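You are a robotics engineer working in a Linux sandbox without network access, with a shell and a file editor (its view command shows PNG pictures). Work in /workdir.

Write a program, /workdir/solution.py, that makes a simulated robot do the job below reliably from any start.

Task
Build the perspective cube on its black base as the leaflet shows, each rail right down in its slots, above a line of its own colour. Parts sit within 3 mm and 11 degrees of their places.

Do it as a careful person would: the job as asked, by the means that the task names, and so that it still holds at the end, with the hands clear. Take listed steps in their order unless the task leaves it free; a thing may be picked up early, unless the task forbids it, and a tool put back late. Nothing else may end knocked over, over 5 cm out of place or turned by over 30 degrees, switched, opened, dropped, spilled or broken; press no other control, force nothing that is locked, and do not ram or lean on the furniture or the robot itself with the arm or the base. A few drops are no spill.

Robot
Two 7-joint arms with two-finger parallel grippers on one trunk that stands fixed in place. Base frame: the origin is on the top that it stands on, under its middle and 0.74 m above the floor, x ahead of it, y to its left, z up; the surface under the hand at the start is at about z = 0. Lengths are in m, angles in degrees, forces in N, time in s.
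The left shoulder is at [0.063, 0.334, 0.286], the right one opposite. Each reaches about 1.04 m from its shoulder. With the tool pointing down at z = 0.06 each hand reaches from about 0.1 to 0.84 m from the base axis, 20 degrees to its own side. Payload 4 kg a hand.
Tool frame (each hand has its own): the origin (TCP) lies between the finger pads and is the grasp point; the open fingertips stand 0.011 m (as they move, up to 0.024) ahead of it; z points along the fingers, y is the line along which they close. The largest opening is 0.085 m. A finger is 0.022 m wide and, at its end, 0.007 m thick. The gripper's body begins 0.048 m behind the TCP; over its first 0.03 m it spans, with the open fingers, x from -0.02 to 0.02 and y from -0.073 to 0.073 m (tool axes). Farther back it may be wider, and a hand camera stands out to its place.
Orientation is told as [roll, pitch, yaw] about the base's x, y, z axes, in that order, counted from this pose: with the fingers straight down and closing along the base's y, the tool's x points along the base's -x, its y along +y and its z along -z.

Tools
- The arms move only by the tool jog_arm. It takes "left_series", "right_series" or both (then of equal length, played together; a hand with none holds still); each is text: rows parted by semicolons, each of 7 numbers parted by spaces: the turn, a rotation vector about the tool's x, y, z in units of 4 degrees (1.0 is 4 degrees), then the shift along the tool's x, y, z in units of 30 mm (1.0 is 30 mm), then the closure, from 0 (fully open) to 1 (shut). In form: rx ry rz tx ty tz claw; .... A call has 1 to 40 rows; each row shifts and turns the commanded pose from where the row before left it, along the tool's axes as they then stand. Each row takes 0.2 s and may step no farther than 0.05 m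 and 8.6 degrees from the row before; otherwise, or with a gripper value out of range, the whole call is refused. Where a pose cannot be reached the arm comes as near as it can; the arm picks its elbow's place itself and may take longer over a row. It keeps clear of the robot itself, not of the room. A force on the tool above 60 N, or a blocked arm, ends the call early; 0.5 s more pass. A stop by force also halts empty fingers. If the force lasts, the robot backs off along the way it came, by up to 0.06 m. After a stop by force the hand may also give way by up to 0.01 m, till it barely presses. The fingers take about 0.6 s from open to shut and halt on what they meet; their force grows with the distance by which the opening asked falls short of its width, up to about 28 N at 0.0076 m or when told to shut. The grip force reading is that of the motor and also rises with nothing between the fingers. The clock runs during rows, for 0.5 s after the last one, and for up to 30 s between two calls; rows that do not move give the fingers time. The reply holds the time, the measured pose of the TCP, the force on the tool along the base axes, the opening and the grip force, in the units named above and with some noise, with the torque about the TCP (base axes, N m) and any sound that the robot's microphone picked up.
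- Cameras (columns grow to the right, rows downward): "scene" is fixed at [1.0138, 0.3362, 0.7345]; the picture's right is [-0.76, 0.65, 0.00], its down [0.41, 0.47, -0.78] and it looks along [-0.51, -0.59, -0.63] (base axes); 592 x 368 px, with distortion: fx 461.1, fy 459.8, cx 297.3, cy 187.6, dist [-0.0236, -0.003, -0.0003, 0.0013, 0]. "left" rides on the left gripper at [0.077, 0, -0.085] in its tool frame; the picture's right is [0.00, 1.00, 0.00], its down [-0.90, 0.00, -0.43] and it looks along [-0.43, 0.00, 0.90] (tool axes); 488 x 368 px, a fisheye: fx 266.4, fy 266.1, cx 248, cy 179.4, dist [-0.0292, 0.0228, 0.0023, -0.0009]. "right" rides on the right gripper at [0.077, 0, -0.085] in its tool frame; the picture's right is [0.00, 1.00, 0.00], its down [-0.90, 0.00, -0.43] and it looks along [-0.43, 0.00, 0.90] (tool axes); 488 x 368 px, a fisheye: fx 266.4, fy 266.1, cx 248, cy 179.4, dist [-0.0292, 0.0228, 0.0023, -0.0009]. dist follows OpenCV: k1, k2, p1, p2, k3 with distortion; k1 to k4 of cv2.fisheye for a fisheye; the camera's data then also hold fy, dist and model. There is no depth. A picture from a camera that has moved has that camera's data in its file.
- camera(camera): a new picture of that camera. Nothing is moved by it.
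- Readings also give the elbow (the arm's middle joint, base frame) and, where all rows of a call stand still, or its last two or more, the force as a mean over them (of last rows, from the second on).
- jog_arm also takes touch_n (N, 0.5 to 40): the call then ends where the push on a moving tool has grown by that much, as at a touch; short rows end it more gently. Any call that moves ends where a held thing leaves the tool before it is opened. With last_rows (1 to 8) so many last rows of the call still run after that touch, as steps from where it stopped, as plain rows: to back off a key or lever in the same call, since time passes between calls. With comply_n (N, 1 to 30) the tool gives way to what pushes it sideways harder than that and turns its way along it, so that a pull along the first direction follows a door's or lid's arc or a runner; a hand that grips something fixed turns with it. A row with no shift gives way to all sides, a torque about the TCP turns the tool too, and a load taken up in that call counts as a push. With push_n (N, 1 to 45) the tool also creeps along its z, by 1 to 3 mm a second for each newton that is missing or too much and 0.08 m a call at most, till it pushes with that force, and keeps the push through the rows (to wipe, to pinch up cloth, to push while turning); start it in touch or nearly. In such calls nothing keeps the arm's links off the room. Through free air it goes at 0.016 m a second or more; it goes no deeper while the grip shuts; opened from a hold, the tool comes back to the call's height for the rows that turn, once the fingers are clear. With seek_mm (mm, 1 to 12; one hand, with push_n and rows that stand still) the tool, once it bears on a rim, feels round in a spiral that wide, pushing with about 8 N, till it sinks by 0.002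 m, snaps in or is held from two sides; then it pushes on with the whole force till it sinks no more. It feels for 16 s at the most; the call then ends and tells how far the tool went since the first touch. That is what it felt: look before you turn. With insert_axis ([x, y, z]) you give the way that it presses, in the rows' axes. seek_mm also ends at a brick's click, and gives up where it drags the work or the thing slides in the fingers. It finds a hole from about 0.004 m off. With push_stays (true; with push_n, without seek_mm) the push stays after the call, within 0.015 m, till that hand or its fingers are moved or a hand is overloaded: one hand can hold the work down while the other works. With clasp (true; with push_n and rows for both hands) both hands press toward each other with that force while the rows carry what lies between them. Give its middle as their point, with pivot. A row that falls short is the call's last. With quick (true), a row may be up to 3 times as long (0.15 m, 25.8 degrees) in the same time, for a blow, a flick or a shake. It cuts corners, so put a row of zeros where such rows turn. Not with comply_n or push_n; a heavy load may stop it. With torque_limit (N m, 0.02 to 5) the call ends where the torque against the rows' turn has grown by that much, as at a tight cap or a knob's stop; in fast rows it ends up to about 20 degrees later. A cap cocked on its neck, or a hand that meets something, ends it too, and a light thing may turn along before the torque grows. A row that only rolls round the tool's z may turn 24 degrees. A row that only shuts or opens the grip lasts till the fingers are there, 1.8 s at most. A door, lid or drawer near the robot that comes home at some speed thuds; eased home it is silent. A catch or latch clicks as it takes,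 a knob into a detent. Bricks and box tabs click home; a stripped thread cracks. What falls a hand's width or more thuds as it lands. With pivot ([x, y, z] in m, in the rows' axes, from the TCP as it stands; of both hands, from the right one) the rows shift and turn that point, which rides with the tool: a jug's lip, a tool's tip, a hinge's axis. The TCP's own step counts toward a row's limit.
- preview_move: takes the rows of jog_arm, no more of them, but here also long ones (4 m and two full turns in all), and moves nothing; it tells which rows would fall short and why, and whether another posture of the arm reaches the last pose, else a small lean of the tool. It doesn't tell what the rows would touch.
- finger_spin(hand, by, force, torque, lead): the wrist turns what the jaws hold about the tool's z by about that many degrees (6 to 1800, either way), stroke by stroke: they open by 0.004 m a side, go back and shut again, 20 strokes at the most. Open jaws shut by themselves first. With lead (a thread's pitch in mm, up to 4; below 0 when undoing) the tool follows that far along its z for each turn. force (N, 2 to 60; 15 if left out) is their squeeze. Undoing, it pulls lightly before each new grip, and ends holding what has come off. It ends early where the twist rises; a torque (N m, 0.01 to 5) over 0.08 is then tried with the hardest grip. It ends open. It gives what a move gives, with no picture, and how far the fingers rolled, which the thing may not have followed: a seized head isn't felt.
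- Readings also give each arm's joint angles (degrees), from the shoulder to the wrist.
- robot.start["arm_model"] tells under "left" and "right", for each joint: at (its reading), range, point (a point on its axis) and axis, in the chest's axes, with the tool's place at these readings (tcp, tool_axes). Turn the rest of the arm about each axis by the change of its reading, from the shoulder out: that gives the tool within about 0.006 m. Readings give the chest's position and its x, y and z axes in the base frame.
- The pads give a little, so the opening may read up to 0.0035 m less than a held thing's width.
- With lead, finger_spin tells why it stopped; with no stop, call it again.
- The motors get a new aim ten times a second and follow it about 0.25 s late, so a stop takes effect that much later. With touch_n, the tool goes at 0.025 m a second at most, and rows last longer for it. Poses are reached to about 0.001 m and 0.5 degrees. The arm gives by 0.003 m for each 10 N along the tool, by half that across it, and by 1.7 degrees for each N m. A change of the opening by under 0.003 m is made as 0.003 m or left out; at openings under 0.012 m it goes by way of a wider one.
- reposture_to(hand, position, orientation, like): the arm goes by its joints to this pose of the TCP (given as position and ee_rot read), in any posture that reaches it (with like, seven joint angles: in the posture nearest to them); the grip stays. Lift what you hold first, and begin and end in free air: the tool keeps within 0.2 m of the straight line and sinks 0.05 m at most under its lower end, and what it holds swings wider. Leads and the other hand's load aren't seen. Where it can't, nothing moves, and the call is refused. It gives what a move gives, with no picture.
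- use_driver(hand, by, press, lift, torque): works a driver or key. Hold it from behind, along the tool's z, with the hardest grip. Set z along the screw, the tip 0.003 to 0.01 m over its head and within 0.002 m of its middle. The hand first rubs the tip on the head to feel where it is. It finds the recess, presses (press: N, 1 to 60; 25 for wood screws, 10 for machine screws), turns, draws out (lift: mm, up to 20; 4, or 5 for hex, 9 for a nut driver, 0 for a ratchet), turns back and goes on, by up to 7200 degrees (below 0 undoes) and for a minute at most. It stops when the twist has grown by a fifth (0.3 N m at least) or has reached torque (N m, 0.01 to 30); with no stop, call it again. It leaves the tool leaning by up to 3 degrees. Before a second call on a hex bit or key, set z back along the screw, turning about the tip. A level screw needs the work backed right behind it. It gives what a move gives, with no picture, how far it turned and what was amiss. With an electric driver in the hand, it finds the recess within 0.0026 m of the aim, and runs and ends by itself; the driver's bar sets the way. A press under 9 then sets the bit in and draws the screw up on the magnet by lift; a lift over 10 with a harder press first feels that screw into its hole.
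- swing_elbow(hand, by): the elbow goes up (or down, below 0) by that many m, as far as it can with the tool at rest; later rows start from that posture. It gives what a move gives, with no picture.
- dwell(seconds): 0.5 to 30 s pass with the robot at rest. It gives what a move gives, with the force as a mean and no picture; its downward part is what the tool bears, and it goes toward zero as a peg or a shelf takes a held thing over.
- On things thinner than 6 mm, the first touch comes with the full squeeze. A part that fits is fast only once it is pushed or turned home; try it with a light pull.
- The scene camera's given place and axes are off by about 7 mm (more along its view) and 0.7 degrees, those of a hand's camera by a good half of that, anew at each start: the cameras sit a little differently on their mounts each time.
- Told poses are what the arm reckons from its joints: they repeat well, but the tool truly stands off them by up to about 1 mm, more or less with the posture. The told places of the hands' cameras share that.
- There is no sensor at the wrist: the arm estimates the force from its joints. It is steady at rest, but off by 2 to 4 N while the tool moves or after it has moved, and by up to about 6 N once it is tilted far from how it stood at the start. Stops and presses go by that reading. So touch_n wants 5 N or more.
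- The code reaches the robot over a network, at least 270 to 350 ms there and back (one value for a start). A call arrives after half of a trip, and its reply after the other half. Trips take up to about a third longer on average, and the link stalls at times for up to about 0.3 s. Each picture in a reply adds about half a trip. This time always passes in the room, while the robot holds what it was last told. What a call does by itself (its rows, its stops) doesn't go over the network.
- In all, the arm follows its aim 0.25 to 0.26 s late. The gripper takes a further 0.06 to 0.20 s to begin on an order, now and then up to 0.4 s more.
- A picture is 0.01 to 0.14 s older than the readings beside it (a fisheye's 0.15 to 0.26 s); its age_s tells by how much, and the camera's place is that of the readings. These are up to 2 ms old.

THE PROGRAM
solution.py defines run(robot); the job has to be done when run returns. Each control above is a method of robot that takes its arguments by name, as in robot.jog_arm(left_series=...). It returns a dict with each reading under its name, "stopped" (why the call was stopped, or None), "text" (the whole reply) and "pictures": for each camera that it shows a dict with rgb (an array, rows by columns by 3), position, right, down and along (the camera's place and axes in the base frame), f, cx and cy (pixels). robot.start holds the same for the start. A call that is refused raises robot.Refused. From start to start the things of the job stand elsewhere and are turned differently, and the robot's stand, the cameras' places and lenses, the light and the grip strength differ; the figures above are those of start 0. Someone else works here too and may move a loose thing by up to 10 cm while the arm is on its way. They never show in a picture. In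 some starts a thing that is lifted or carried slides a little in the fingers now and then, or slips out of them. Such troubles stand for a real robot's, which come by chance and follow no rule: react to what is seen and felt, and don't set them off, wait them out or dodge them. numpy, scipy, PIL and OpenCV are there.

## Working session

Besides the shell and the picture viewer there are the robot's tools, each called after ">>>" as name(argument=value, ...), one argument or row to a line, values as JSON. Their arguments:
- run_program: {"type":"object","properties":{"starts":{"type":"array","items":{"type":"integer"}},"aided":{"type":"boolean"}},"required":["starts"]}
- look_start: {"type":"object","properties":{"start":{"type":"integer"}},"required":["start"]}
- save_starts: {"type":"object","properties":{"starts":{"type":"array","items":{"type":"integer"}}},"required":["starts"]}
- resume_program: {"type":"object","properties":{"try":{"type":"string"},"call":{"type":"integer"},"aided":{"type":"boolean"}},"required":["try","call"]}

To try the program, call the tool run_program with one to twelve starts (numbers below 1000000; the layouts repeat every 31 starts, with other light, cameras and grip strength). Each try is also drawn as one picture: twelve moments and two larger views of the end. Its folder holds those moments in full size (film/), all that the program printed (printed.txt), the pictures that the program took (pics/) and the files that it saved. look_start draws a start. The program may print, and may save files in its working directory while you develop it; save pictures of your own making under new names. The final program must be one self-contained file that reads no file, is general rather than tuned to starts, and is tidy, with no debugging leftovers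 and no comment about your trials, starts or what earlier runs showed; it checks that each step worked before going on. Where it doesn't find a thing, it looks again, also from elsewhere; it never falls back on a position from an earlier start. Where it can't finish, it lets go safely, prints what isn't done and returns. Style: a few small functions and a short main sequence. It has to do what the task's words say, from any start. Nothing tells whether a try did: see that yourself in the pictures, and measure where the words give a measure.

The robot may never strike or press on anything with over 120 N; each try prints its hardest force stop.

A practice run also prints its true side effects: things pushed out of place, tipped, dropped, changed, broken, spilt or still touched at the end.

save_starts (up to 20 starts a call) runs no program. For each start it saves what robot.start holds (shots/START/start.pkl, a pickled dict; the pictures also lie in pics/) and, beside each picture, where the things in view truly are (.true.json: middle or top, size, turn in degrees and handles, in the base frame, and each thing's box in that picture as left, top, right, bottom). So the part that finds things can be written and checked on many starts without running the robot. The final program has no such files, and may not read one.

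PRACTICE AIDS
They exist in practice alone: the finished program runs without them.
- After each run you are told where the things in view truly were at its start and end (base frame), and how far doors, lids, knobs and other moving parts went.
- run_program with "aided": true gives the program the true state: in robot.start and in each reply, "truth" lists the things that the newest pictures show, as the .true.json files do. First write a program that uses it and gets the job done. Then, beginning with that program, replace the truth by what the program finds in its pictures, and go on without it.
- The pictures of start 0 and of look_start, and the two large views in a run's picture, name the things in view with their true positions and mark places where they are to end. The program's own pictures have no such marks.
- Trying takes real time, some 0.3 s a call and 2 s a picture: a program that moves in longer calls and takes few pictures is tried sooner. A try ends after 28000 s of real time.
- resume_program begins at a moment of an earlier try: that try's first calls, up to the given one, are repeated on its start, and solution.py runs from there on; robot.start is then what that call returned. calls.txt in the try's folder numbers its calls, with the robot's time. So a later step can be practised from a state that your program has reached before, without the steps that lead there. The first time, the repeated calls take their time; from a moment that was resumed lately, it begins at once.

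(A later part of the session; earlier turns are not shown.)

```bash
cd /workdir && cat build.sh && wc -l src/*.py && cat src/00* src/10_geom.py src/15_shapes.py src/20_hand.py 2>/dev/null
```

```text
#!/bin/bash
# build.sh [final]
cd /workdir
if [ "$1" = final ]; then cat src/[0-8]*.py | grep -v '#DBG' > solution.py; else cat src/*.py > solution.py; fi
python3 -m py_compile solution.py && wc -l solution.py
   77 src/10_geom.py
   75 src/15_shapes.py
   79 src/20_hand.py
   97 src/30_view.py
   84 src/40_fit.py
  118 src/50_find.py
   53 src/55_cube.py
  122 src/60_bench.py
   64 src/65_grips.py
  132 src/70_job.py
   26 src/80_main.py
   62 src/90_debug.py
  989 total
"""Builds the perspective cube with the right arm, guided by that arm's hand camera.

Poses are 4 x 4 matrices in the base frame; lengths are in m and angles in degrees.
"""
from dataclasses import dataclass
from functools import cached_property
from itertools import combinations, product

import cv2
import numpy as np
from scipy import ndimage
from scipy.spatial.transform import Rotation

MM = 0.001
inv = np.linalg.inv
norm = np.linalg.norm


class Setback(Exception):
    """A step did not work; the caller may look again and retry."""


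# ---------------------------------------------------------------- poses

def unit(vectors):
    return vectors / np.maximum(norm(vectors, axis=-1, keepdims=True), 1e-12)


def shift(x=0.0, y=0.0, z=0.0):
    pose = np.eye(4)
    pose[:3, 3] = x, y, z
    return pose


def turn(x=0.0, y=0.0, z=0.0):
    """The turn by a rotation vector."""
    pose = np.eye(4)
    pose[:3, :3] = cv2.Rodrigues(np.radians([x, y, z]))[0]
    return pose


def twist(six):
    return shift(*six[:3]) @ turn(*six[3:])


def rotvec(pose):
    return Rotation.from_matrix(pose[:3, :3]).as_rotvec(degrees=True)


def apply(pose, points):
    return np.asarray(points) @ pose[:3, :3].T + pose[:3, 3]


def gap(a, b):
    """Distance and angle between two poses."""
    return norm(a[:3, 3] - b[:3, 3]), norm(rotvec(inv(a) @ b))


def heading(pose):
    """The yaw of a pose, told by its y axis."""
    return np.degrees(np.arctan2(-pose[0, 1], pose[1, 1]))


def angle(cosine):
    return np.degrees(np.arccos(np.clip(cosine, -1, 1)))


def level(pose, within=6):
    """The pose set exactly level, if one of its axes is that near to the vertical."""
    axis = pose[:3, np.abs(pose[2, :3]).argmax()]
    axis = axis * np.sign(axis[2])
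    if angle(axis[2]) > within:
        return pose
    return shift(*pose[:3, 3]) @ turn(*np.degrees(np.cross(axis, (0, 0, 1)))) @ shift(*-pose[:3, 3]) @ pose


DOWN = turn(y=180)


# ---------------------------------------------------------------- shapes (sizes in mm)

def box(x, y, z):
    """Two opposite corners of a box. Each size is a range, or a half size about the middle."""
    return MM * np.array([(-s, s) if np.isscalar(s) else sorted(s) for s in (x, y, z)]).T


def box_edges(corners):
    pairs = combinations(sorted(set(product(*corners.T))), 2)
    return [np.array(pair) for pair in pairs if np.count_nonzero(np.subtract(*pair)) == 1]


def chain(*points):
    return [MM * np.array(pair) for pair in zip(points, points[1:])]


def distances(points, pose, boxes):
    """How far each point is from the nearest of the boxes at a pose."""
    local, boxes = apply(inv(pose), points).T, np.array(boxes)[..., None]
    return norm(np.maximum(np.maximum(boxes[:, 0] - local, local - boxes[:, 1]), 0), axis=1).min(axis=0)


class Shape:
    """Boxes that fill a thing, a cloud of points in them, and points along its edges."""

    def __init__(self, boxes, edges, spacing):
        self.boxes, self.half = boxes, np.abs(boxes).max(axis=(0, 1))
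        self.cloud = np.vstack([list(product(*(np.linspace(a, b, 2 + int((b - a) / (9 * MM))) for a, b in c.T)))
                                for c in boxes])
        runs = [np.linspace(a, b, 2 + max(2, int(norm(b - a) / (spacing * MM)))) for a, b in edges]
        self.points = np.vstack([run[1:-1] for run in runs])
        self.directions = np.vstack([[unit(run[1] - run[0])] * (len(run) - 2) for run in runs])


def block_shape(h=19.9, hole=5.5, slot=4.5, back=9.8, floor=-8):
    """A cube with a hole above and below, and open slots toward its x and its y."""
    side = chain((-h, -h, h), (h, -h, h), (h, -slot, h), (back, -slot, h), (back, slot, h), (h, slot, h), (h, h, h))
    side += chain((h, -slot, h), (h, -slot, floor), (h, slot, floor), (h, slot, h))
    edges = [e for e in box_edges(box(h, h, h)) if e[0, 2] < 0] + side + [e[:, [1, 0, 2]] for e in side]
    edges += box_edges(box(hole, hole, (h, h))) + box_edges(box(hole, hole, (-h, -h)))
    return Shape([box(h, h, h)], edges, spacing=2)


def bar_shape(body, *ends):
    return Shape([body, *ends], [e for corners in (body, *ends) for e in box_edges(corners)], spacing=2.5)


def base_shape(h=125, line=3.75):
    """The plate, about the middle of its top, with its pegs and its coloured lines."""
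    pegs = [box((x - 5, x + 5), (y - 5, y + 5), (0, 12)) for x, y in product((-PITCH, PITCH), repeat=2)]
    lines = [e for y in (PITCH - line, PITCH + line) for s in (1, -1) for e in chain((-76, s * y, 0), (76, s * y, 0))]
    return Shape([box(h, h, (-17, 0))] + pegs, lines + [e[:, [1, 0, 2]] for e in lines], spacing=3)


def fingertip(opening):
    """How far the fingertips stand ahead of the tool's origin; they swing on links."""
    return np.sqrt(0.057 ** 2 - (opening / 2 - 0.006) ** 2) - 0.0327


def finger_boxes(opening):
    """Fingers and palm in the tool's frame."""
    y, tip = opening / 2 / MM, fingertip(opening) / MM
    finger = [(11, 8, tip - 14, tip), (11, 15, tip - 38, tip - 14), (20, 31, -48, tip - 38)]
    return [box(x, (s * y, s * (y + thick)), (a, b)) for x, thick, a, b in finger for s in (1, -1)] + [box(20, 73, (-110, -48))]


PITCH = 85
WRIST_BOXES = [box((-60, 38), 38, (-125, -66)), box((38, 93), 16, (-112, -79)), box((38, 82), 47, (-157, -112)),
               box((38, 66), 47, (-172, -157)), box(45, 45, (-350, -112))]
RAIL = bar_shape(box(64, 9, 9), box((64, 74), 4, 7), box((-74, -64), 4, 7))
POST = bar_shape(box(9, 9, 65), box(5, 5, (65, 77.5)), box(5, 5, (-77.5, -65)))
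SHAPES = {"base": base_shape(), "block": block_shape(), "red": RAIL, "green": RAIL, "blue": POST,
          "rack": bar_shape(box(22.5, 62.5, 8.5)), "leaflet": bar_shape(box(2, 215, 150))}


# ---------------------------------------------------------------- the arm

class Hand:
    """One arm. It moves in arcs about its shoulder, so the wrist never winds up."""

    OPEN = 0.0853

    def __init__(self, robot, side):
        self.robot, self.side, self.opening = robot, side, self.OPEN
        model = robot.start["arm_model"][side]
        joints = np.vstack([model["point"][1::2], model["tcp"]]) + robot.start["chest position"]
        self.shoulder, self.links = joints[0], norm(np.diff(joints, axis=0), axis=1)
        self.read(robot.start)

    def read(self, reply):
        self.pose = shift(*reply[self.side + "_position"])
        self.pose[:3, :3] = Rotation.from_euler("xyz", reply[self.side + "_ee_rot"], degrees=True).as_matrix()
        self.pose = self.pose @ DOWN
        self.width, self.stopped = reply[self.side + "_width"], reply["stopped"]
        self.reply = reply  #DBG

    def margin(self, pose):
        """By how many degrees the joints stay inside a safe range at a pose, with the elbow up."""
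        upper, fore, hand = self.links
        reach = apply(pose, (0, 0, -hand)) - self.shoulder
        span, along = norm(reach), unit(reach)
        bend = angle((span ** 2 - upper ** 2 - fore ** 2) / (2 * upper * fore))
        left, rise = unit(np.cross((0, 0, 1), along)), np.radians(angle((span ** 2 + fore ** 2 - upper ** 2) / (2 * span * fore)))
        forearm = np.cos(rise) * along - np.sin(rise) * np.cross(along, left)
        hinge, flex = unit(np.cross(forearm, pose[:3, 2])), angle(forearm @ pose[:3, 2])
        return min(bend - 24, 2 * (143 - bend), flex - 10, 110 - flex, 100 - angle(hinge @ left), angle(hinge @ pose[:3, 1]) - 25)

    def to_polar(self, pose):
        """Bearing and distance from the shoulder, height, wrist turn (0 to 360) and tilt."""
        x, y = pose[:2, 3] - self.shoulder[:2]
        bearing, yaw = np.degrees(np.arctan2(y, x)), heading(pose)
        return np.r_[bearing, np.hypot(x, y), pose[2, 3], (yaw - bearing) % 360, rotvec(turn(z=-yaw) @ pose @ DOWN)]

    def from_polar(self, bearing, distance, height, wrist=180.0, *tilt):
        return (shift(*self.shoulder[:2], height) @ turn(z=bearing) @ shift(distance)
                @ turn(z=wrist) @ turn(*tilt) @ DOWN)

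    def path(self, start, end, pace=1.0):
        """Poses from start to end, one for each row; they slow down toward the end."""
        a, b = self.to_polar(start), self.to_polar(end)
        b[3] += 360 * round((a[3] - b[3]) / 360) * (gap(start, end)[1] < 20)
        coarse = [self.from_polar(*(a + s * (b - a))) for s in np.linspace(0, 1, 9)]
        rows = 8 * max(max(d / 0.045, t / 8) for d, t in map(gap, coarse, coarse[1:])) / pace
        left = [r for r in np.r_[0, 0.12, 0.5 + np.arange(rows)] if r < rows - 0.05 or r == 0]
        return [self.from_polar(*(b + r / max(rows, 1e-6) * (a - b))) for r in left[::-1]]

    def play(self, poses, **options):
        steps, claw = [inv(a) @ b for a, b in zip([self.pose] + poses, poses)], 1 - self.opening / self.OPEN
        rows = [" ".join("%.5f" % v for v in (*rotvec(s) / 4, *s[:3, 3] / 0.03, claw)) for s in steps]
        for first in range(0, len(rows), 40):
            self.read(self.robot.jog_arm(**{self.side + "_series": ";".join(rows[first:first + 40])}, **options))
            if self.stopped:
                break
        note("jog", len(rows), options, "off", apply(inv(poses[-1]), self.pose[:3, 3]) / MM, rotvec(inv(poses[-1]) @ self.pose), "w %.1f" % (self.width / MM), "F", self.reply[self.side + "_contact_force"], "J", np.round(self.reply[self.side + "_joint angles"]).astype(int), self.stopped)  #DBG

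    def move(self, *goals, pace=1.0):
        """Moves through free air, comes to rest and checks that it got there."""
        self.play([p for a, b in zip((self.pose,) + goals, goals) for p in self.path(a, b, pace)] + [goals[-1]] * 2)
        if gap(self.pose, goals[-1])[0] > 2 * MM and not self.stopped:
            self.play(self.path(self.pose, goals[-1]) + [goals[-1]] * 2)
        distance, turned = gap(self.pose, goals[-1])
        if self.stopped or distance > 6 * MM or turned > 3:
            raise Setback("the arm did not get there (%s)" % self.stopped)

    def feel(self, goal, force):
        """Moves slowly toward a pose until it meets that force; returns how far it fell short."""
        self.play(self.path(self.pose, goal, pace=0.08), touch_n=force)
        return gap(self.pose, goal)[0]

    def set_opening(self, opening):
        self.opening = opening
        self.play([self.pose] * 3)
```

```bash
cd /workdir && cat src/30_view.py src/40_fit.py src/50_find.py
```

```text
# ---------------------------------------------------------------- pictures

def camera_pose(picture):
    pose = shift(*picture["position"])
    pose[:3, :3] = Rotation.from_matrix(np.array([picture[k] for k in ("right", "down", "along")]).T).as_matrix()
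    return pose


def hidden(points, eye, pose, boxes):
    """Which points the boxes at a pose hide from an eye."""
    points, eye, boxes = apply(inv(pose), points).T, apply(inv(pose), eye)[:, None], np.array(boxes)[..., None]
    with np.errstate(divide="ignore", invalid="ignore"):
        a, b = (boxes[:, 0] + 0.3 * MM - points) / (eye - points), (boxes[:, 1] - 0.3 * MM - points) / (eye - points)
    enter, leave = np.minimum(a, b).max(axis=1), np.maximum(a, b).min(axis=1)
    return ((leave > np.maximum(enter, 0)) & (enter < 1)).any(axis=0)


def sample(image, pixels):
    """The picture's values at an array of pixel places, rows by columns by 2."""
    return cv2.remap(image, pixels.astype(np.float32), None, cv2.INTER_LINEAR, borderMode=cv2.BORDER_REPLICATE)


class View:
    """A picture of the hand camera, with the pose that the tool had."""

    def __init__(self, picture, tool, mount, opening):
        self.lens, self.tool, self.mount, self.fingers = picture, tool, mount, finger_boxes(opening)
        self.rgb = cv2.GaussianBlur(picture["rgb"].astype(np.float32), (0, 0), 0.5)
        grey = self.rgb.mean(axis=2, keepdims=True)
        self.image = (grey + 2 * (self.rgb - grey)) / np.percentile(grey, 75)

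    @property
    def camera(self):
        return self.tool @ self.mount

    def project(self, points):
        """The pixels of points given in the camera's frame."""
        radius = np.maximum(norm(points[..., :2], axis=-1), 1e-9)
        theta = np.arctan2(radius, points[..., 2])
        scale = theta * np.polyval([*self.lens["dist"][::-1], 1], theta ** 2) / radius
        return points[..., :2] * scale[..., None] * (self.lens["f"], self.lens["fy"]) + (self.lens["cx"], self.lens["cy"])

    def sees(self, points, parts=()):
        """Which points (base frame) lie in the picture and behind neither the fingers nor the parts."""
        size = np.array(self.rgb.shape[1::-1])
        off = self.project(apply(inv(self.camera), points)) - size / 2
        seen = (np.abs(off) < size / 2 - 6).all(axis=1) & (norm(off, axis=1) < 0.9 * norm(size / 2))
        for pose, boxes in [(self.tool, self.fingers)] + [(part.pose, part.shape.boxes) for part in parts]:
            seen[seen] = ~hidden(points[seen], self.camera[:3, 3], pose, boxes)
        return seen

    def in_line(self, part, others):
        """The others that lie near enough to the line of sight to hide some of a part."""
        line = np.linspace(part.centre, self.camera[:3, 3], 20)
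        return [other for other in others if other is not part and
                norm(line - other.centre, axis=1).min() < norm(part.shape.half) + norm(other.shape.half)]

    def outline(self, part, others, seen_as):
        """A part's visible edge points, their pixels and the normals there."""
        visible = self.sees(apply(part.pose, part.shape.points), [part, *self.in_line(part, others)])
        points, directions = part.shape.points[visible], part.shape.directions[visible]
        pixels = self.project(apply(seen_as, points))
        along = self.project(apply(seen_as, points + MM * directions)) - pixels
        return points, pixels, unit(along)[:, ::-1] * (-1, 1)

    def find_edges(self, pixels, normals, reach):
        """The offset of the clearest edge along each normal; NaN where there is none."""
        if not len(pixels):
            return np.zeros(0)
        offsets = np.arange(-reach - 1, reach + 1.01, 0.25)
        profiles = sample(self.image, pixels[:, None] + offsets[:, None] * normals[:, None])
        steps, offsets = norm(profiles[:, 6:] - profiles[:, :-6], axis=2), offsets[3:-3]
        left, middle, right = steps[:, :-2], steps[:, 1:-1], steps[:, 2:]
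        peaks = (middle >= left) & (middle > right) & (middle > 0.05)
        best = (peaks * np.sqrt(middle) * (1 - 0.5 * (offsets[1:-1] / reach) ** 2)).argmax(axis=1)
        a, b, c, found = (v[np.arange(len(best)), best] for v in (left, middle, right, peaks))
        return np.where(found, offsets[best + 1] + 0.125 * (c - a) / np.maximum(2 * b - a - c, 1e-9), np.nan)

    @cached_property
    def edge_maps(self):
        """How clearly an edge runs near each pixel, for eight directions of its normal."""
        dx, dy = (cv2.Sobel(self.image, -1, *order) / 8 for order in ((1, 0), (0, 1)))
        slopes = np.array([norm(np.cos(a) * dx + np.sin(a) * dy, axis=2) for a in np.arange(8) * np.pi / 8])
        maps = np.tanh(np.maximum(slopes - np.roll(slopes, 4, axis=0), 0) / 0.06).astype(np.float32)
        return np.array([cv2.GaussianBlur(m, (0, 0), 0.8) for m in maps])

    @cached_property
    def colours(self):
        """How strongly each pixel shows each colour; for wood, how warm its tone is."""
        red, green, blue = np.log(cv2.GaussianBlur(self.rgb, (0, 0), 0.7) + 8).transpose(2, 0, 1)
        return {"red": np.clip((red - green - 0.4) / 0.3, 0, 1) * (red - green > 1.5 * (green - blue)),
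                "green": np.clip((np.minimum(green - red, green - blue) - 0.15) / 0.2, 0, 1),
                "blue": np.clip((blue - (red + green) / 2 - 0.25) / 0.2, 0, 1),
                "wood": (2 * red - green - blue) * (red > green) * (green - blue > np.maximum(0.05, 0.6 * (red - green))),
                "light": np.exp(np.minimum(red, blue))}


# ---------------------------------------------------------------- fitting shapes to pictures

@dataclass(eq=False)
class Part:
    kind: str
    pose: np.ndarray
    quality: float = 0.0
    misses: int = 0

    @property
    def shape(self):
        return SHAPES[self.kind]

    @property
    def centre(self):
        return self.pose[:3, 3]


def align(part, views, others, seen_as, spread, reaches):
    """Finds unknowns, each within about its spread, that lay a part's edges on those of the views.

    seen_as(unknowns, view) is the part's pose in that camera. Also returns the share of edges that fit."""
    x, spread = np.zeros(len(spread)), np.array(spread)
    for reach in reaches:
        misfits, slopes = [np.zeros(0)], [np.zeros((0, len(x)))]
        for view in views:
            points, pixels, normals = view.outline(part, others, seen_as(x, view))
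            moved = np.array([view.project(apply(seen_as(x + 0.01 * d, view), points)) for d in np.diag(spread)])
            slopes.append(100 * ((moved - pixels) * normals).sum(axis=2).T)
            misfits.append(view.find_edges(pixels, normals, reach))
        misfit, slope = np.concatenate(misfits), np.vstack(slopes)
        count, found, step = len(misfit), ~np.isnan(misfit), np.zeros(len(x))
        misfit, slope = misfit[found], slope[found]
        for _ in range(6):
            weighted = slope.T / (1 + ((misfit - slope @ step) / (0.3 * reach)) ** 2)
            step = np.linalg.solve(weighted @ slope + np.eye(len(x)), weighted @ misfit - x / spread)
        x += step * spread
    return x, np.exp(-((misfit - slope @ step) / 0.7) ** 2).sum() / (count + 10)


def refit(part, views, others, spread, about=None, reaches=(4, 2.5, 1.5, 1.5)):
    """The part as the views show it. spread: mm and degrees along the axes of the frame `about`."""
    about = shift(*part.centre) if about is None else about
    others = [other for other in others if other is not part]

    def moved(x):
        return about @ twist(x) @ inv(about) @ part.pose

    x, quality = align(part, views, others, lambda x, view: inv(view.camera) @ moved(x),
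                       np.multiply(spread, [MM] * 3 + [1] * 3), reaches)
    return Part(part.kind, moved(x), quality, part.misses)


def best_guesses(kind, poses, offsets, views, others, count=3):
    """Tries each pose at each offset against the edges of the views; returns the likeliest as parts."""
    guesses = []
    for pose in poses:
        total, seen = np.zeros(len(offsets)), 10
        for view in views:
            seen_as = inv(view.camera) @ pose
            points, _, normals = (a[::2] for a in view.outline(Part(kind, pose), others, seen_as))
            pixels = view.project(apply(seen_as, points) + (offsets @ view.camera[:3, :3])[:, None])
            u, v = np.clip(np.rint(pixels), 0, np.array(view.rgb.shape[1::-1]) - 1).astype(int).transpose(2, 0, 1)
            direction = np.rint(np.arctan2(normals[:, 1], normals[:, 0]) / np.pi * 8).astype(int) % 8
            total, seen = total + view.edge_maps[direction, v, u].sum(axis=1), seen + len(points)
        guesses.append(Part(kind, shift(*offsets[total.argmax()]) @ pose, total.max() / seen))
    return sorted(guesses, key=lambda guess: -guess.quality)[:count]


def grid(*ranges):
    """All points of a grid; each range is (from, to, step) in mm."""
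    return MM * np.array(list(product(*(np.arange(a, b + step / 2, step) for a, b, step in ranges))))


def calibrate(base, views, others=()):
    """Finds how the camera truly sits on the hand, and where the base is, from views of the base."""
    mount = views[0].mount
    x, quality = align(base, views, others,
                       lambda x, view: inv(view.tool @ twist(x[:6]) @ mount) @ base.pose @ twist(x[6:]),
                       [6 * MM] * 3 + [1] * 3 + [10 * MM, 10 * MM, 0.1 * MM, 0.02, 0.02, 3], (12, 8, 5, 3, 2, 1.5, 1.5))
    mount[:] = twist(x[:6]) @ mount
    base.pose, base.quality = base.pose @ twist(x[6:]), quality


# ---------------------------------------------------------------- finding things

CELL = 3
PLAN = grid((0, 720, CELL), (-900, 330, CELL), (0, 0, 1)).reshape(720 // CELL + 1, -1, 3)
TRAY_TOP, BASE_TOP = 0.009, 0.027


def layer(views, colour, height, share=50):
    """A map of a level plane: how much of a colour each cell shows, as a percentile over the views."""
    cells, maps = (PLAN + (0, 0, height)).reshape(-1, 3), []
    for view in views:
        values = sample(view.colours[colour], view.project(apply(inv(view.camera), cells)).reshape(len(PLAN), -1, 2))
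        seen = unit(view.camera[:3, 3] - cells)[:, 2] > 0.62
        seen[seen] = view.sees(cells[seen])
        maps.append(np.where(seen, values.ravel(), np.inf))
    maps = np.sort(maps, axis=0)
    rank = np.maximum(np.isfinite(maps).sum(axis=0) - 1, 0) * share // 100
    return np.nan_to_num(maps[rank, np.arange(len(cells))], posinf=0).reshape(PLAN.shape[:2]).astype(np.float32)


def footprint(yaw, *rectangles):
    """A filter that averages a map over rectangles (x range, y range in mm) turned by a yaw."""
    size = int(np.abs(rectangles).max() * 1.42 / CELL)
    cells = apply(turn(z=-yaw), grid(*[(-size * CELL, size * CELL, CELL)] * 2, (0, 0, 1)))[:, :2] / MM
    inside = np.any([((cells >= low) & (cells <= high)).all(axis=1) for low, high in map(np.transpose, rectangles)], axis=0)
    return (inside / inside.sum()).reshape(2 * size + 1, -1).astype(np.float32)


def peaks(scores, yaws, least, apart):
    """Level poses at the local maxima of one score map for each yaw, the highest first."""
    best = np.max(scores, axis=0)
    best = best + 0.01 * ndimage.gaussian_filter(best, 3)
    cells = np.argwhere((best == ndimage.maximum_filter(best, 2 * (apart // CELL) + 1)) & (best > least))
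    return [shift(*PLAN[i, j]) @ turn(z=yaws[np.argmax([score[i, j] for score in scores])])
            for i, j in sorted(cells, key=lambda cell: -best[tuple(cell)])]


def find_base(views):
    """The base, turned so that its green lines run along its x."""
    yaws, along, sides = range(-90, 90, 3), (-75, 75), [(-PITCH - 6, -PITCH + 6), (PITCH - 6, PITCH + 6)]
    red, green = (layer(views, colour, BASE_TOP, 100) for colour in ("red", "green"))
    scores = [np.min([cv2.filter2D(green, -1, footprint(yaw, (along, side))) for side in sides]
                     + [cv2.filter2D(red, -1, footprint(yaw, (side, along))) for side in sides], axis=0) for yaw in yaws]
    found = peaks(scores, yaws, 0.25, 100)
    return Part("base", shift(z=BASE_TOP) @ found[0]) if found else None


def nearest_views(views, point, count=4):
    views = [view for view in views if view.sees(point[None])[0]]
    return sorted(views, key=lambda view: norm((view.camera[:3, 3] - point) * (1, 1, 0.5)))[:count]


def wood_map(views, height):
    """Where the wood is warmer in tone than the tray's: blocks, racks and rims."""
    tone = layer(views, "wood", height)
    return np.clip((tone - np.median(tone[tone > 0.2])) / 0.45, 0, 1)


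def candidates(kind, views):
    """Rough places for parts of a kind: each as a spot, ways to lie there, and offsets to try."""
    if kind == "block":
        wood, offsets = wood_map(views, 0.038), grid((-12, 12, 2), (-12, 12, 2), (-9, 5, 4.5))
        score = cv2.filter2D(wood, -1, footprint(0, [(-13, 13)] * 2)) - 0.5 * ndimage.uniform_filter(wood, 31)
        spots, yaws = peaks([score], [0], 0.2, 12), [turn(z=yaw) for yaw in range(0, 360, 10)]
        tilted = [turn(x=x, y=y) @ yaw for x, y in ((0, 18), (0, -18), (18, 0), (-18, 0)) for yaw in yaws]
        tumbled = [yaw @ turn(x=x, y=y) for x, y in ((0, 90), (0, -90), (90, 0), (-90, 0), (0, 180)) for yaw in yaws]
        return [(shift(z=0.029) @ spot, ways, offsets) for ways, count in ((yaws, 24), (tilted, 14), (tumbled, 14)) for spot in spots[:count]]
    level, yaws = layer(views, kind, 0.022), range(0, 180, 4)
    scores = [cv2.filter2D(level, -1, footprint(yaw, [(-64, 64), (-8, 8)])) for yaw in yaws]
    rolls = [turn(y=90)] if kind == "blue" else [turn(), turn(x=90)]
    places = [(shift(z=0.018) @ spot, [turn(z=yaw) @ roll for yaw in (-2, 0, 2) for roll in rolls],
               grid((-6, 6, 2), (-6, 6, 2), (-9, 18, 4.5))) for spot in peaks(scores, yaws, 0.6, 12)]
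    if kind == "blue":
        score = ndimage.uniform_filter(np.min([layer(views, kind, z) for z in (0.06, 0.09, 0.12)], axis=0), 4)
        places += [(shift(z=0.092) @ spot, [turn(z=yaw) for yaw in range(0, 90, 15)],
                    grid((-6, 6, 2), (-6, 6, 2), (-18, 18, 3))) for spot in peaks([score], [0], 0.25, 18)]
    return places


def overlap(a, b):
    """Whether two parts would fill much of the same space."""
    return a.kind != "base" and (np.abs(apply(inv(a.pose) @ b.pose, b.shape.cloud)) < a.shape.half).all(axis=1).mean() > 0.2


def find_parts(kind, views, known, wanted):
    """Up to so many parts of a kind that the views show, other than those known."""
    sure, likely = [], []
    for spot, ways, offsets in candidates(kind, views):
        near = nearest_views(views, spot[:3, 3])
        if len(sure) >= wanted or not near or any(overlap(part, Part(kind, spot @ ways[0])) for part in known + sure):
            continue
        guesses = best_guesses(kind, [spot @ way for way in ways], offsets, near[:3], known + sure)
        fits = [refit(guess, near, known + sure, (4, 4, 4, 8, 8, 8), reaches=(3, 2, 2, 1.5, 1.5)) for guess in guesses]
        part = max(fits, key=lambda fit: fit.quality)
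        if part.quality > 0.48 and not any(overlap(other, part) for other in known + sure):
            (sure if part.quality > 0.58 else likely).append(part)
    for part in sorted(likely, key=lambda fit: -fit.quality):
        if len(sure) < wanted and not any(overlap(other, part) for other in sure):
            sure.append(part)
    return sure


def find_leaflet(views, base):
    """The leaflet leans back from a foot that shows as a long bright edge behind the base."""
    light, yaws = layer(views, "light", 0) * (PLAN[..., 0] < base.centre[0] + 0.05), range(-45, 46, 3)
    light /= np.median(light[light > 0])
    scores = [(cv2.filter2D(light, -1, footprint(yaw, [(-12, 0), (-210, 210)]))
               - cv2.filter2D(light, -1, footprint(yaw, [(0, 12), (-210, 210)]))) * (PLAN[..., 0] < base.centre[0])
              for yaw in yaws]
    return [Part("leaflet", foot @ turn(y=-31) @ shift(z=0.15)) for foot in peaks(scores, yaws, 0.3, 200)[:1]]


def find_racks(posts):
    """Each rack holds two posts upright, 0.08 m apart."""
    pairs = [(a.centre, b.centre) for a, b in combinations(posts, 2) if abs(norm(a.centre - b.centre) - 0.08) < 0.005]
    return [Part("rack", shift(*(a + b)[:2] / 2, 0.018) @ turn(z=np.degrees(np.arctan2(a[0] - b[0], b[1] - a[1])))) for a, b in pairs]
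```

```bash
cd /workdir && cat src/55_cube.py src/60_bench.py src/65_grips.py
```

```text
# ---------------------------------------------------------------- the cube

CUBE_TURNS = [turn(*vector) for vector in Rotation.create_group("O").as_rotvec(degrees=True)]
ALIKE = {"block": [turn()],
         "blue": [t for t in CUBE_TURNS if abs(t[2, 2]) > 0.5],
         **dict.fromkeys(("red", "green"), [t for t in CUBE_TURNS if abs(t[0, 0] * t[2, 2]) > 0.5])}


@dataclass(eq=False)
class Seat:
    """A place for a part. Its anchors are points on the parts of the seats that bear it."""
    name: str
    kind: str
    on_base: np.ndarray
    anchors: list = ()
    depth: float = 0.014
    part: Part = None

    def pose(self, base):
        pose = base.pose @ self.on_base
        if self.anchors:
            points = np.array([apply(seat.part.pose, MM * np.array(point)) for seat, point in self.anchors])
            pose[:2, 3] = points.mean(axis=0)[:2]
            if len(points) == 2:
                x, y, _ = points[1] - points[0]
                pose[:3, :3] = turn(z=np.degrees(np.arctan2(y, x)))[:3, :3]
        return pose

    def accept(self, part, base):
        """Counts a part as built in if it sits here, right down."""
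        target = base.pose @ self.on_base
        for pose in [part.pose @ way for way in ALIKE[self.kind] if part.kind == self.kind]:
            off = pose[:3, 3] - target[:3, 3]
            if norm(off[:2]) < 4.5 * MM and abs(off[2]) < 3.5 * MM and gap(pose, target)[1] < 9:
                self.part, part.pose = part, shift(z=-off[2]) @ level(pose, 2)


def leaflet_order():
    """The seats in the order of the leaflet: blocks, rails, posts, top blocks, top rails."""
    def at(k, x, z):
        return turn(z=90 * k) @ shift(x * MM, -PITCH * MM, z * MM)

    def rails(name, blocks, z):
        return [Seat("%s %s rail %d" % (name, kind, k // 2 + 1), kind, at(k, 0, z),
                     [(blocks[k], (15, 0, 0)), (blocks[(k + 1) % 4], (0, 15, 0))], 0.028)
                for k, kind in ((0, "green"), (2, "green"), (1, "red"), (3, "red"))]

    feet = [Seat("bottom block %d" % (k + 1), "block", at(k, -PITCH, 20)) for k in range(4)]
    posts = [Seat("post %d" % (k + 1), "blue", at(k, -PITCH, 105), [(feet[k], (0, 0, 20))]) for k in range(4)]
    tops = [Seat("top block %d" % (k + 1), "block", at(k, -PITCH, 190), [(posts[k], (0, 0, 75))]) for k in range(4)]
    return feet + rails("bottom", feet, 20) + posts + tops + rails("top", tops, 190)


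# ---------------------------------------------------------------- the bench: what is where, and safe moves

class Bench:
    """What the robot knows of the work, and the looks and moves that depend on it."""

    def __init__(self, robot):
        self.robot, self.hand, self.seats = robot, Hand(robot, "right"), leaflet_order()
        self.told_mount = inv(self.hand.pose) @ camera_pose(robot.start["pictures"]["right"])
        self.mount = self.told_mount.copy()
        self.base, self.loose, self.standing, self.spots = None, [], [], []
        self.held, self.in_hand, self.taken_from = None, None, None

    @property
    def built(self):
        return [seat.part for seat in self.seats if seat.part]

    @property
    def parts(self):
        return [self.base] * bool(self.base) + self.standing + self.built + self.loose

    def look(self):
        picture = self.robot.camera(camera="right")["pictures"]["right"]
        self.hand.pose = camera_pose(picture) @ inv(self.told_mount)
        keep(self, picture)  #DBG
        return View(picture, self.hand.pose, self.mount, self.hand.width)

    def look_from(self, poses):
        views = []
        for pose in poses:
            self.hand.move(pose)
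            views.append(self.look())
        return views

    def obstacles(self, *but):
        return np.vstack([np.zeros((0, 3))] + [apply(p.pose, p.shape.cloud) for p in self.parts if p not in but])

    def room(self, pose, opening, cloud):
        """The distance from the hand at a pose, and from what it holds, to a cloud of points."""
        near = cloud[distances(cloud, pose, [box(130, 110, (-350, 190))]) == 0]
        gaps = [distances(near, pose, finger_boxes(opening) + WRIST_BOXES)]
        if self.held:
            gaps.append(distances(near, pose @ self.in_hand, self.held.shape.boxes))
        lowest = min(apply(pose, list(product(*corners.T)))[:, 2].min() for corners in WRIST_BOXES)
        return min(np.min(gaps, initial=0.05), lowest - TRAY_TOP)

    def raised(self, pose, height):
        """The pose at another height, moved in or out as far as the arm's reach asks."""
        bearing, distance, _, *wrist = self.hand.to_polar(pose)
        poses = [self.hand.from_polar(bearing, distance + out, height, *wrist)
                 for step in np.arange(0, 0.2, 0.01) for out in (-step, step)]
        return next((p for p in poses if self.hand.margin(p) > 0), poses[0])

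    def route(self, start, goal):
        """Way points up, across and down, at the lowest height that keeps clear of everything."""
        hand, cloud = self.hand, self.obstacles()
        opening = max(hand.opening, hand.width)
        up, down = (min(0.012, 0.7 * self.room(pose, opening, cloud) - 0.001) for pose in (start, goal))
        for height in np.arange(max(start[2, 3], goal[2, 3]), 0.48, 0.015):
            first, second = self.raised(start, height), self.raised(goal, height)
            if all(hand.margin(pose) > -4 and self.room(pose, opening, cloud) >= least
                   for a, b, least in ((first, second, 0.02), (start, first, up), (second, goal, down))
                   for pose in hand.path(a, b, pace=0.4)):
                return first, second, goal
        raise Setback("there is no clear way")

    def travel(self, goal):
        self.hand.move(*self.route(self.hand.pose, goal))


def overview(hand, height):
    """Tool poses from which the camera covers all that the arm can reach."""
    return ([hand.from_polar(bearing, 0.35, height) for bearing in (-64, -32, 0, 32, 64)]
            + [hand.from_polar(bearing, 0.51, height, 180, 0, 8, 0) for bearing in (56, 32, 6, -20, -44)])


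def locate_base(bench, views):
    """Finds the empty base and calibrates the camera on it, with closer looks from all sides."""
    base = find_base(views)
    if not base:
        raise Setback("the base was not found")
    calibrate(base, views)
    close = [shift(*base.centre[:2], z) @ turn(z=yaw) @ turn(y=pitch) @ DOWN @ shift(-0.025)
             for yaw, pitch, z in ((60, 0, 0.3), (130, -18, 0.15), (180, -8, 0.1), (230, -18, 0.15), (300, 0, 0.22))]
    calibrate(base, views + bench.look_from(close))
    bench.base, bench.standing = base, find_leaflet(views, base)
    note("base", show(bench.base), "mount", (bench.mount - bench.told_mount)[:3, 3] / MM)  #DBG


def take_stock(bench, views):
    """Checks the parts that were known, and looks for the others."""
    known = [refit(part, nearest_views(views, part.centre), bench.parts, (2, 2, 2, 3, 3, 3))
             for part in bench.built + bench.loose]
    note("again", *["%s %.2f/%.1f" % (a.kind, a.quality, norm(a.centre - b.centre) / MM) for a, b in zip(known, bench.built + bench.loose)])  #DBG
    parts = [part for part, old in zip(known, bench.built + bench.loose) if part.quality > (0.48 if old in bench.loose else 0.3)]
    for kind in ("blue", "red", "green", "block"):
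        missing = sum(seat.kind == kind for seat in bench.seats) - sum(part.kind == kind for part in parts)
        parts += find_parts(kind, views, [bench.base] + bench.standing + parts, missing) if missing else []
    for part in parts:
        part.pose = level(part.pose, 4)
    for seat in bench.seats:
        seat.part = None
        for part in parts:
            seat.accept(part, bench.base)
    bench.loose = [part for part in parts if part not in bench.built]
    for part in bench.loose:  #DBG
        note("found", show(part), against_truth(part))  #DBG


def survey(bench, height):
    """Looks over the whole bench from above."""
    poses = overview(bench.hand, height)
    bench.travel(poses[0])
    bench.hand.opening = Hand.OPEN
    views = bench.look_from(poses)
    if not bench.base:
        locate_base(bench, views)
    take_stock(bench, views)
    if not bench.spots:
        bench.standing += find_racks([part for part in bench.loose if part.kind == "blue"])
        bench.spots = [bench.base.centre] + [np.r_[part.centre[:2], TRAY_TOP] for part in bench.loose if part.kind in ("red", "green")]


# ---------------------------------------------------------------- choosing a part and a grip

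HOVER, PLAY = 0.065, 0.010


def thickness(kind):
    return 0.040 if kind == "block" else 0.018


def bottom(kind, pose):
    return apply(pose, SHAPES[kind].cloud)[:, 2].min()


def grips(kind, pose):
    """Poses of the tool on a part, in its frame, that take it from above; each with what speaks against it."""
    upright = max(CUBE_TURNS, key=lambda way: (pose @ way)[2, 2])
    half = np.abs(upright[:3, :3].T) @ SHAPES[kind].half
    height, depth = 0.035 * (half[2] > 0.05), (0.001 if kind == "block" else 0.006) - fingertip(thickness(kind))
    return [(60 * abs(along) + 300 * shallow,
             upright @ turn(z=yaw) @ shift(along, 0, height) @ turn(y=pitch) @ DOWN @ shift(z=depth - shallow))
            for yaw in (0, 90, 180, 270) if half[1 - yaw // 90 % 2] < 0.03
            for pitch in (0, -10, -20, -30, -35, -40, -45, 10, 20, 30, 45, 60)
            for along in ((0, -0.015, 0.015) if half[yaw // 90 % 2] > 0.05 else (0,)) for shallow in (0, 0.005)]


def off_the_floor(kind, pose, grip):
    """The grip, drawn back until the fingertips clear what the part lies on."""
    tips = apply(pose @ grip, [(x, 0, fingertip(thickness(kind))) for x in (-0.011, 0.011)])
    lack = max(bottom(kind, pose) + 0.003 - tips[:, 2].min(), 0)
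    return grip @ shift(z=-lack / max(-(pose @ grip)[2, 2], 0.3))


def strain(bench, kind, tool, hover, cloud):
    """How awkward it is to come from a hovering pose and work at a tool pose; infinite if it can't be done."""
    tilt, poses = angle(-tool[2, 2]), (tool, shift(z=0.03) @ tool, hover)
    if tilt > 62 or abs(tool[2, 1]) > 0.5:
        return np.inf
    margin = min(map(bench.hand.margin, poses))
    room = min(bench.room(pose, thickness(kind) + PLAY, cloud) for pose in poses) if margin > 0 else 0
    if room < 0.001:
        return np.inf
    return tilt / 10 + tool[2, 0] + 2 * max(0, 1 - margin / 20) ** 2 + 8 * max(0, 1 - room / 0.02) ** 2


def choose(bench, kind, target, ways):
    """The loose part that is easiest to bring to a target pose, one of the ways round, and the grip for it."""
    cloud, best, choice = bench.obstacles(), np.inf, None
    sets = [(cost + strain(bench, kind, target @ grip, shift(z=HOVER) @ target @ grip, cloud), grip)
            for cost, grip in grips(kind, target)]
    for part in [part for part in bench.loose if part.kind == kind]:
        cloud = bench.obstacles(part)
        for (cost, grip), way in product(sorted(sets, key=lambda entry: entry[0]), ways):
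            cost += 3 * norm(part.centre - target[:3, 3]) + part.misses
            if cost < best:
                grip = off_the_floor(kind, part.pose @ way, grip)
                tool = part.pose @ way @ grip
                cost += strain(bench, kind, tool, tool @ shift(z=-HOVER), cloud)
                if cost < best:
                    best, choice = cost, (part, way, grip)
    if choice:  #DBG
        note("chose", show(choice[0]), "cost %.1f" % best, "pitch %.0f" % np.degrees(np.arcsin((target @ choice[2])[2, 0])), "yaw %.0f" % heading(target @ choice[2]), "tips", apply(choice[2], (0, 0, fingertip(thickness(kind)))) / MM)  #DBG
    return choice
```

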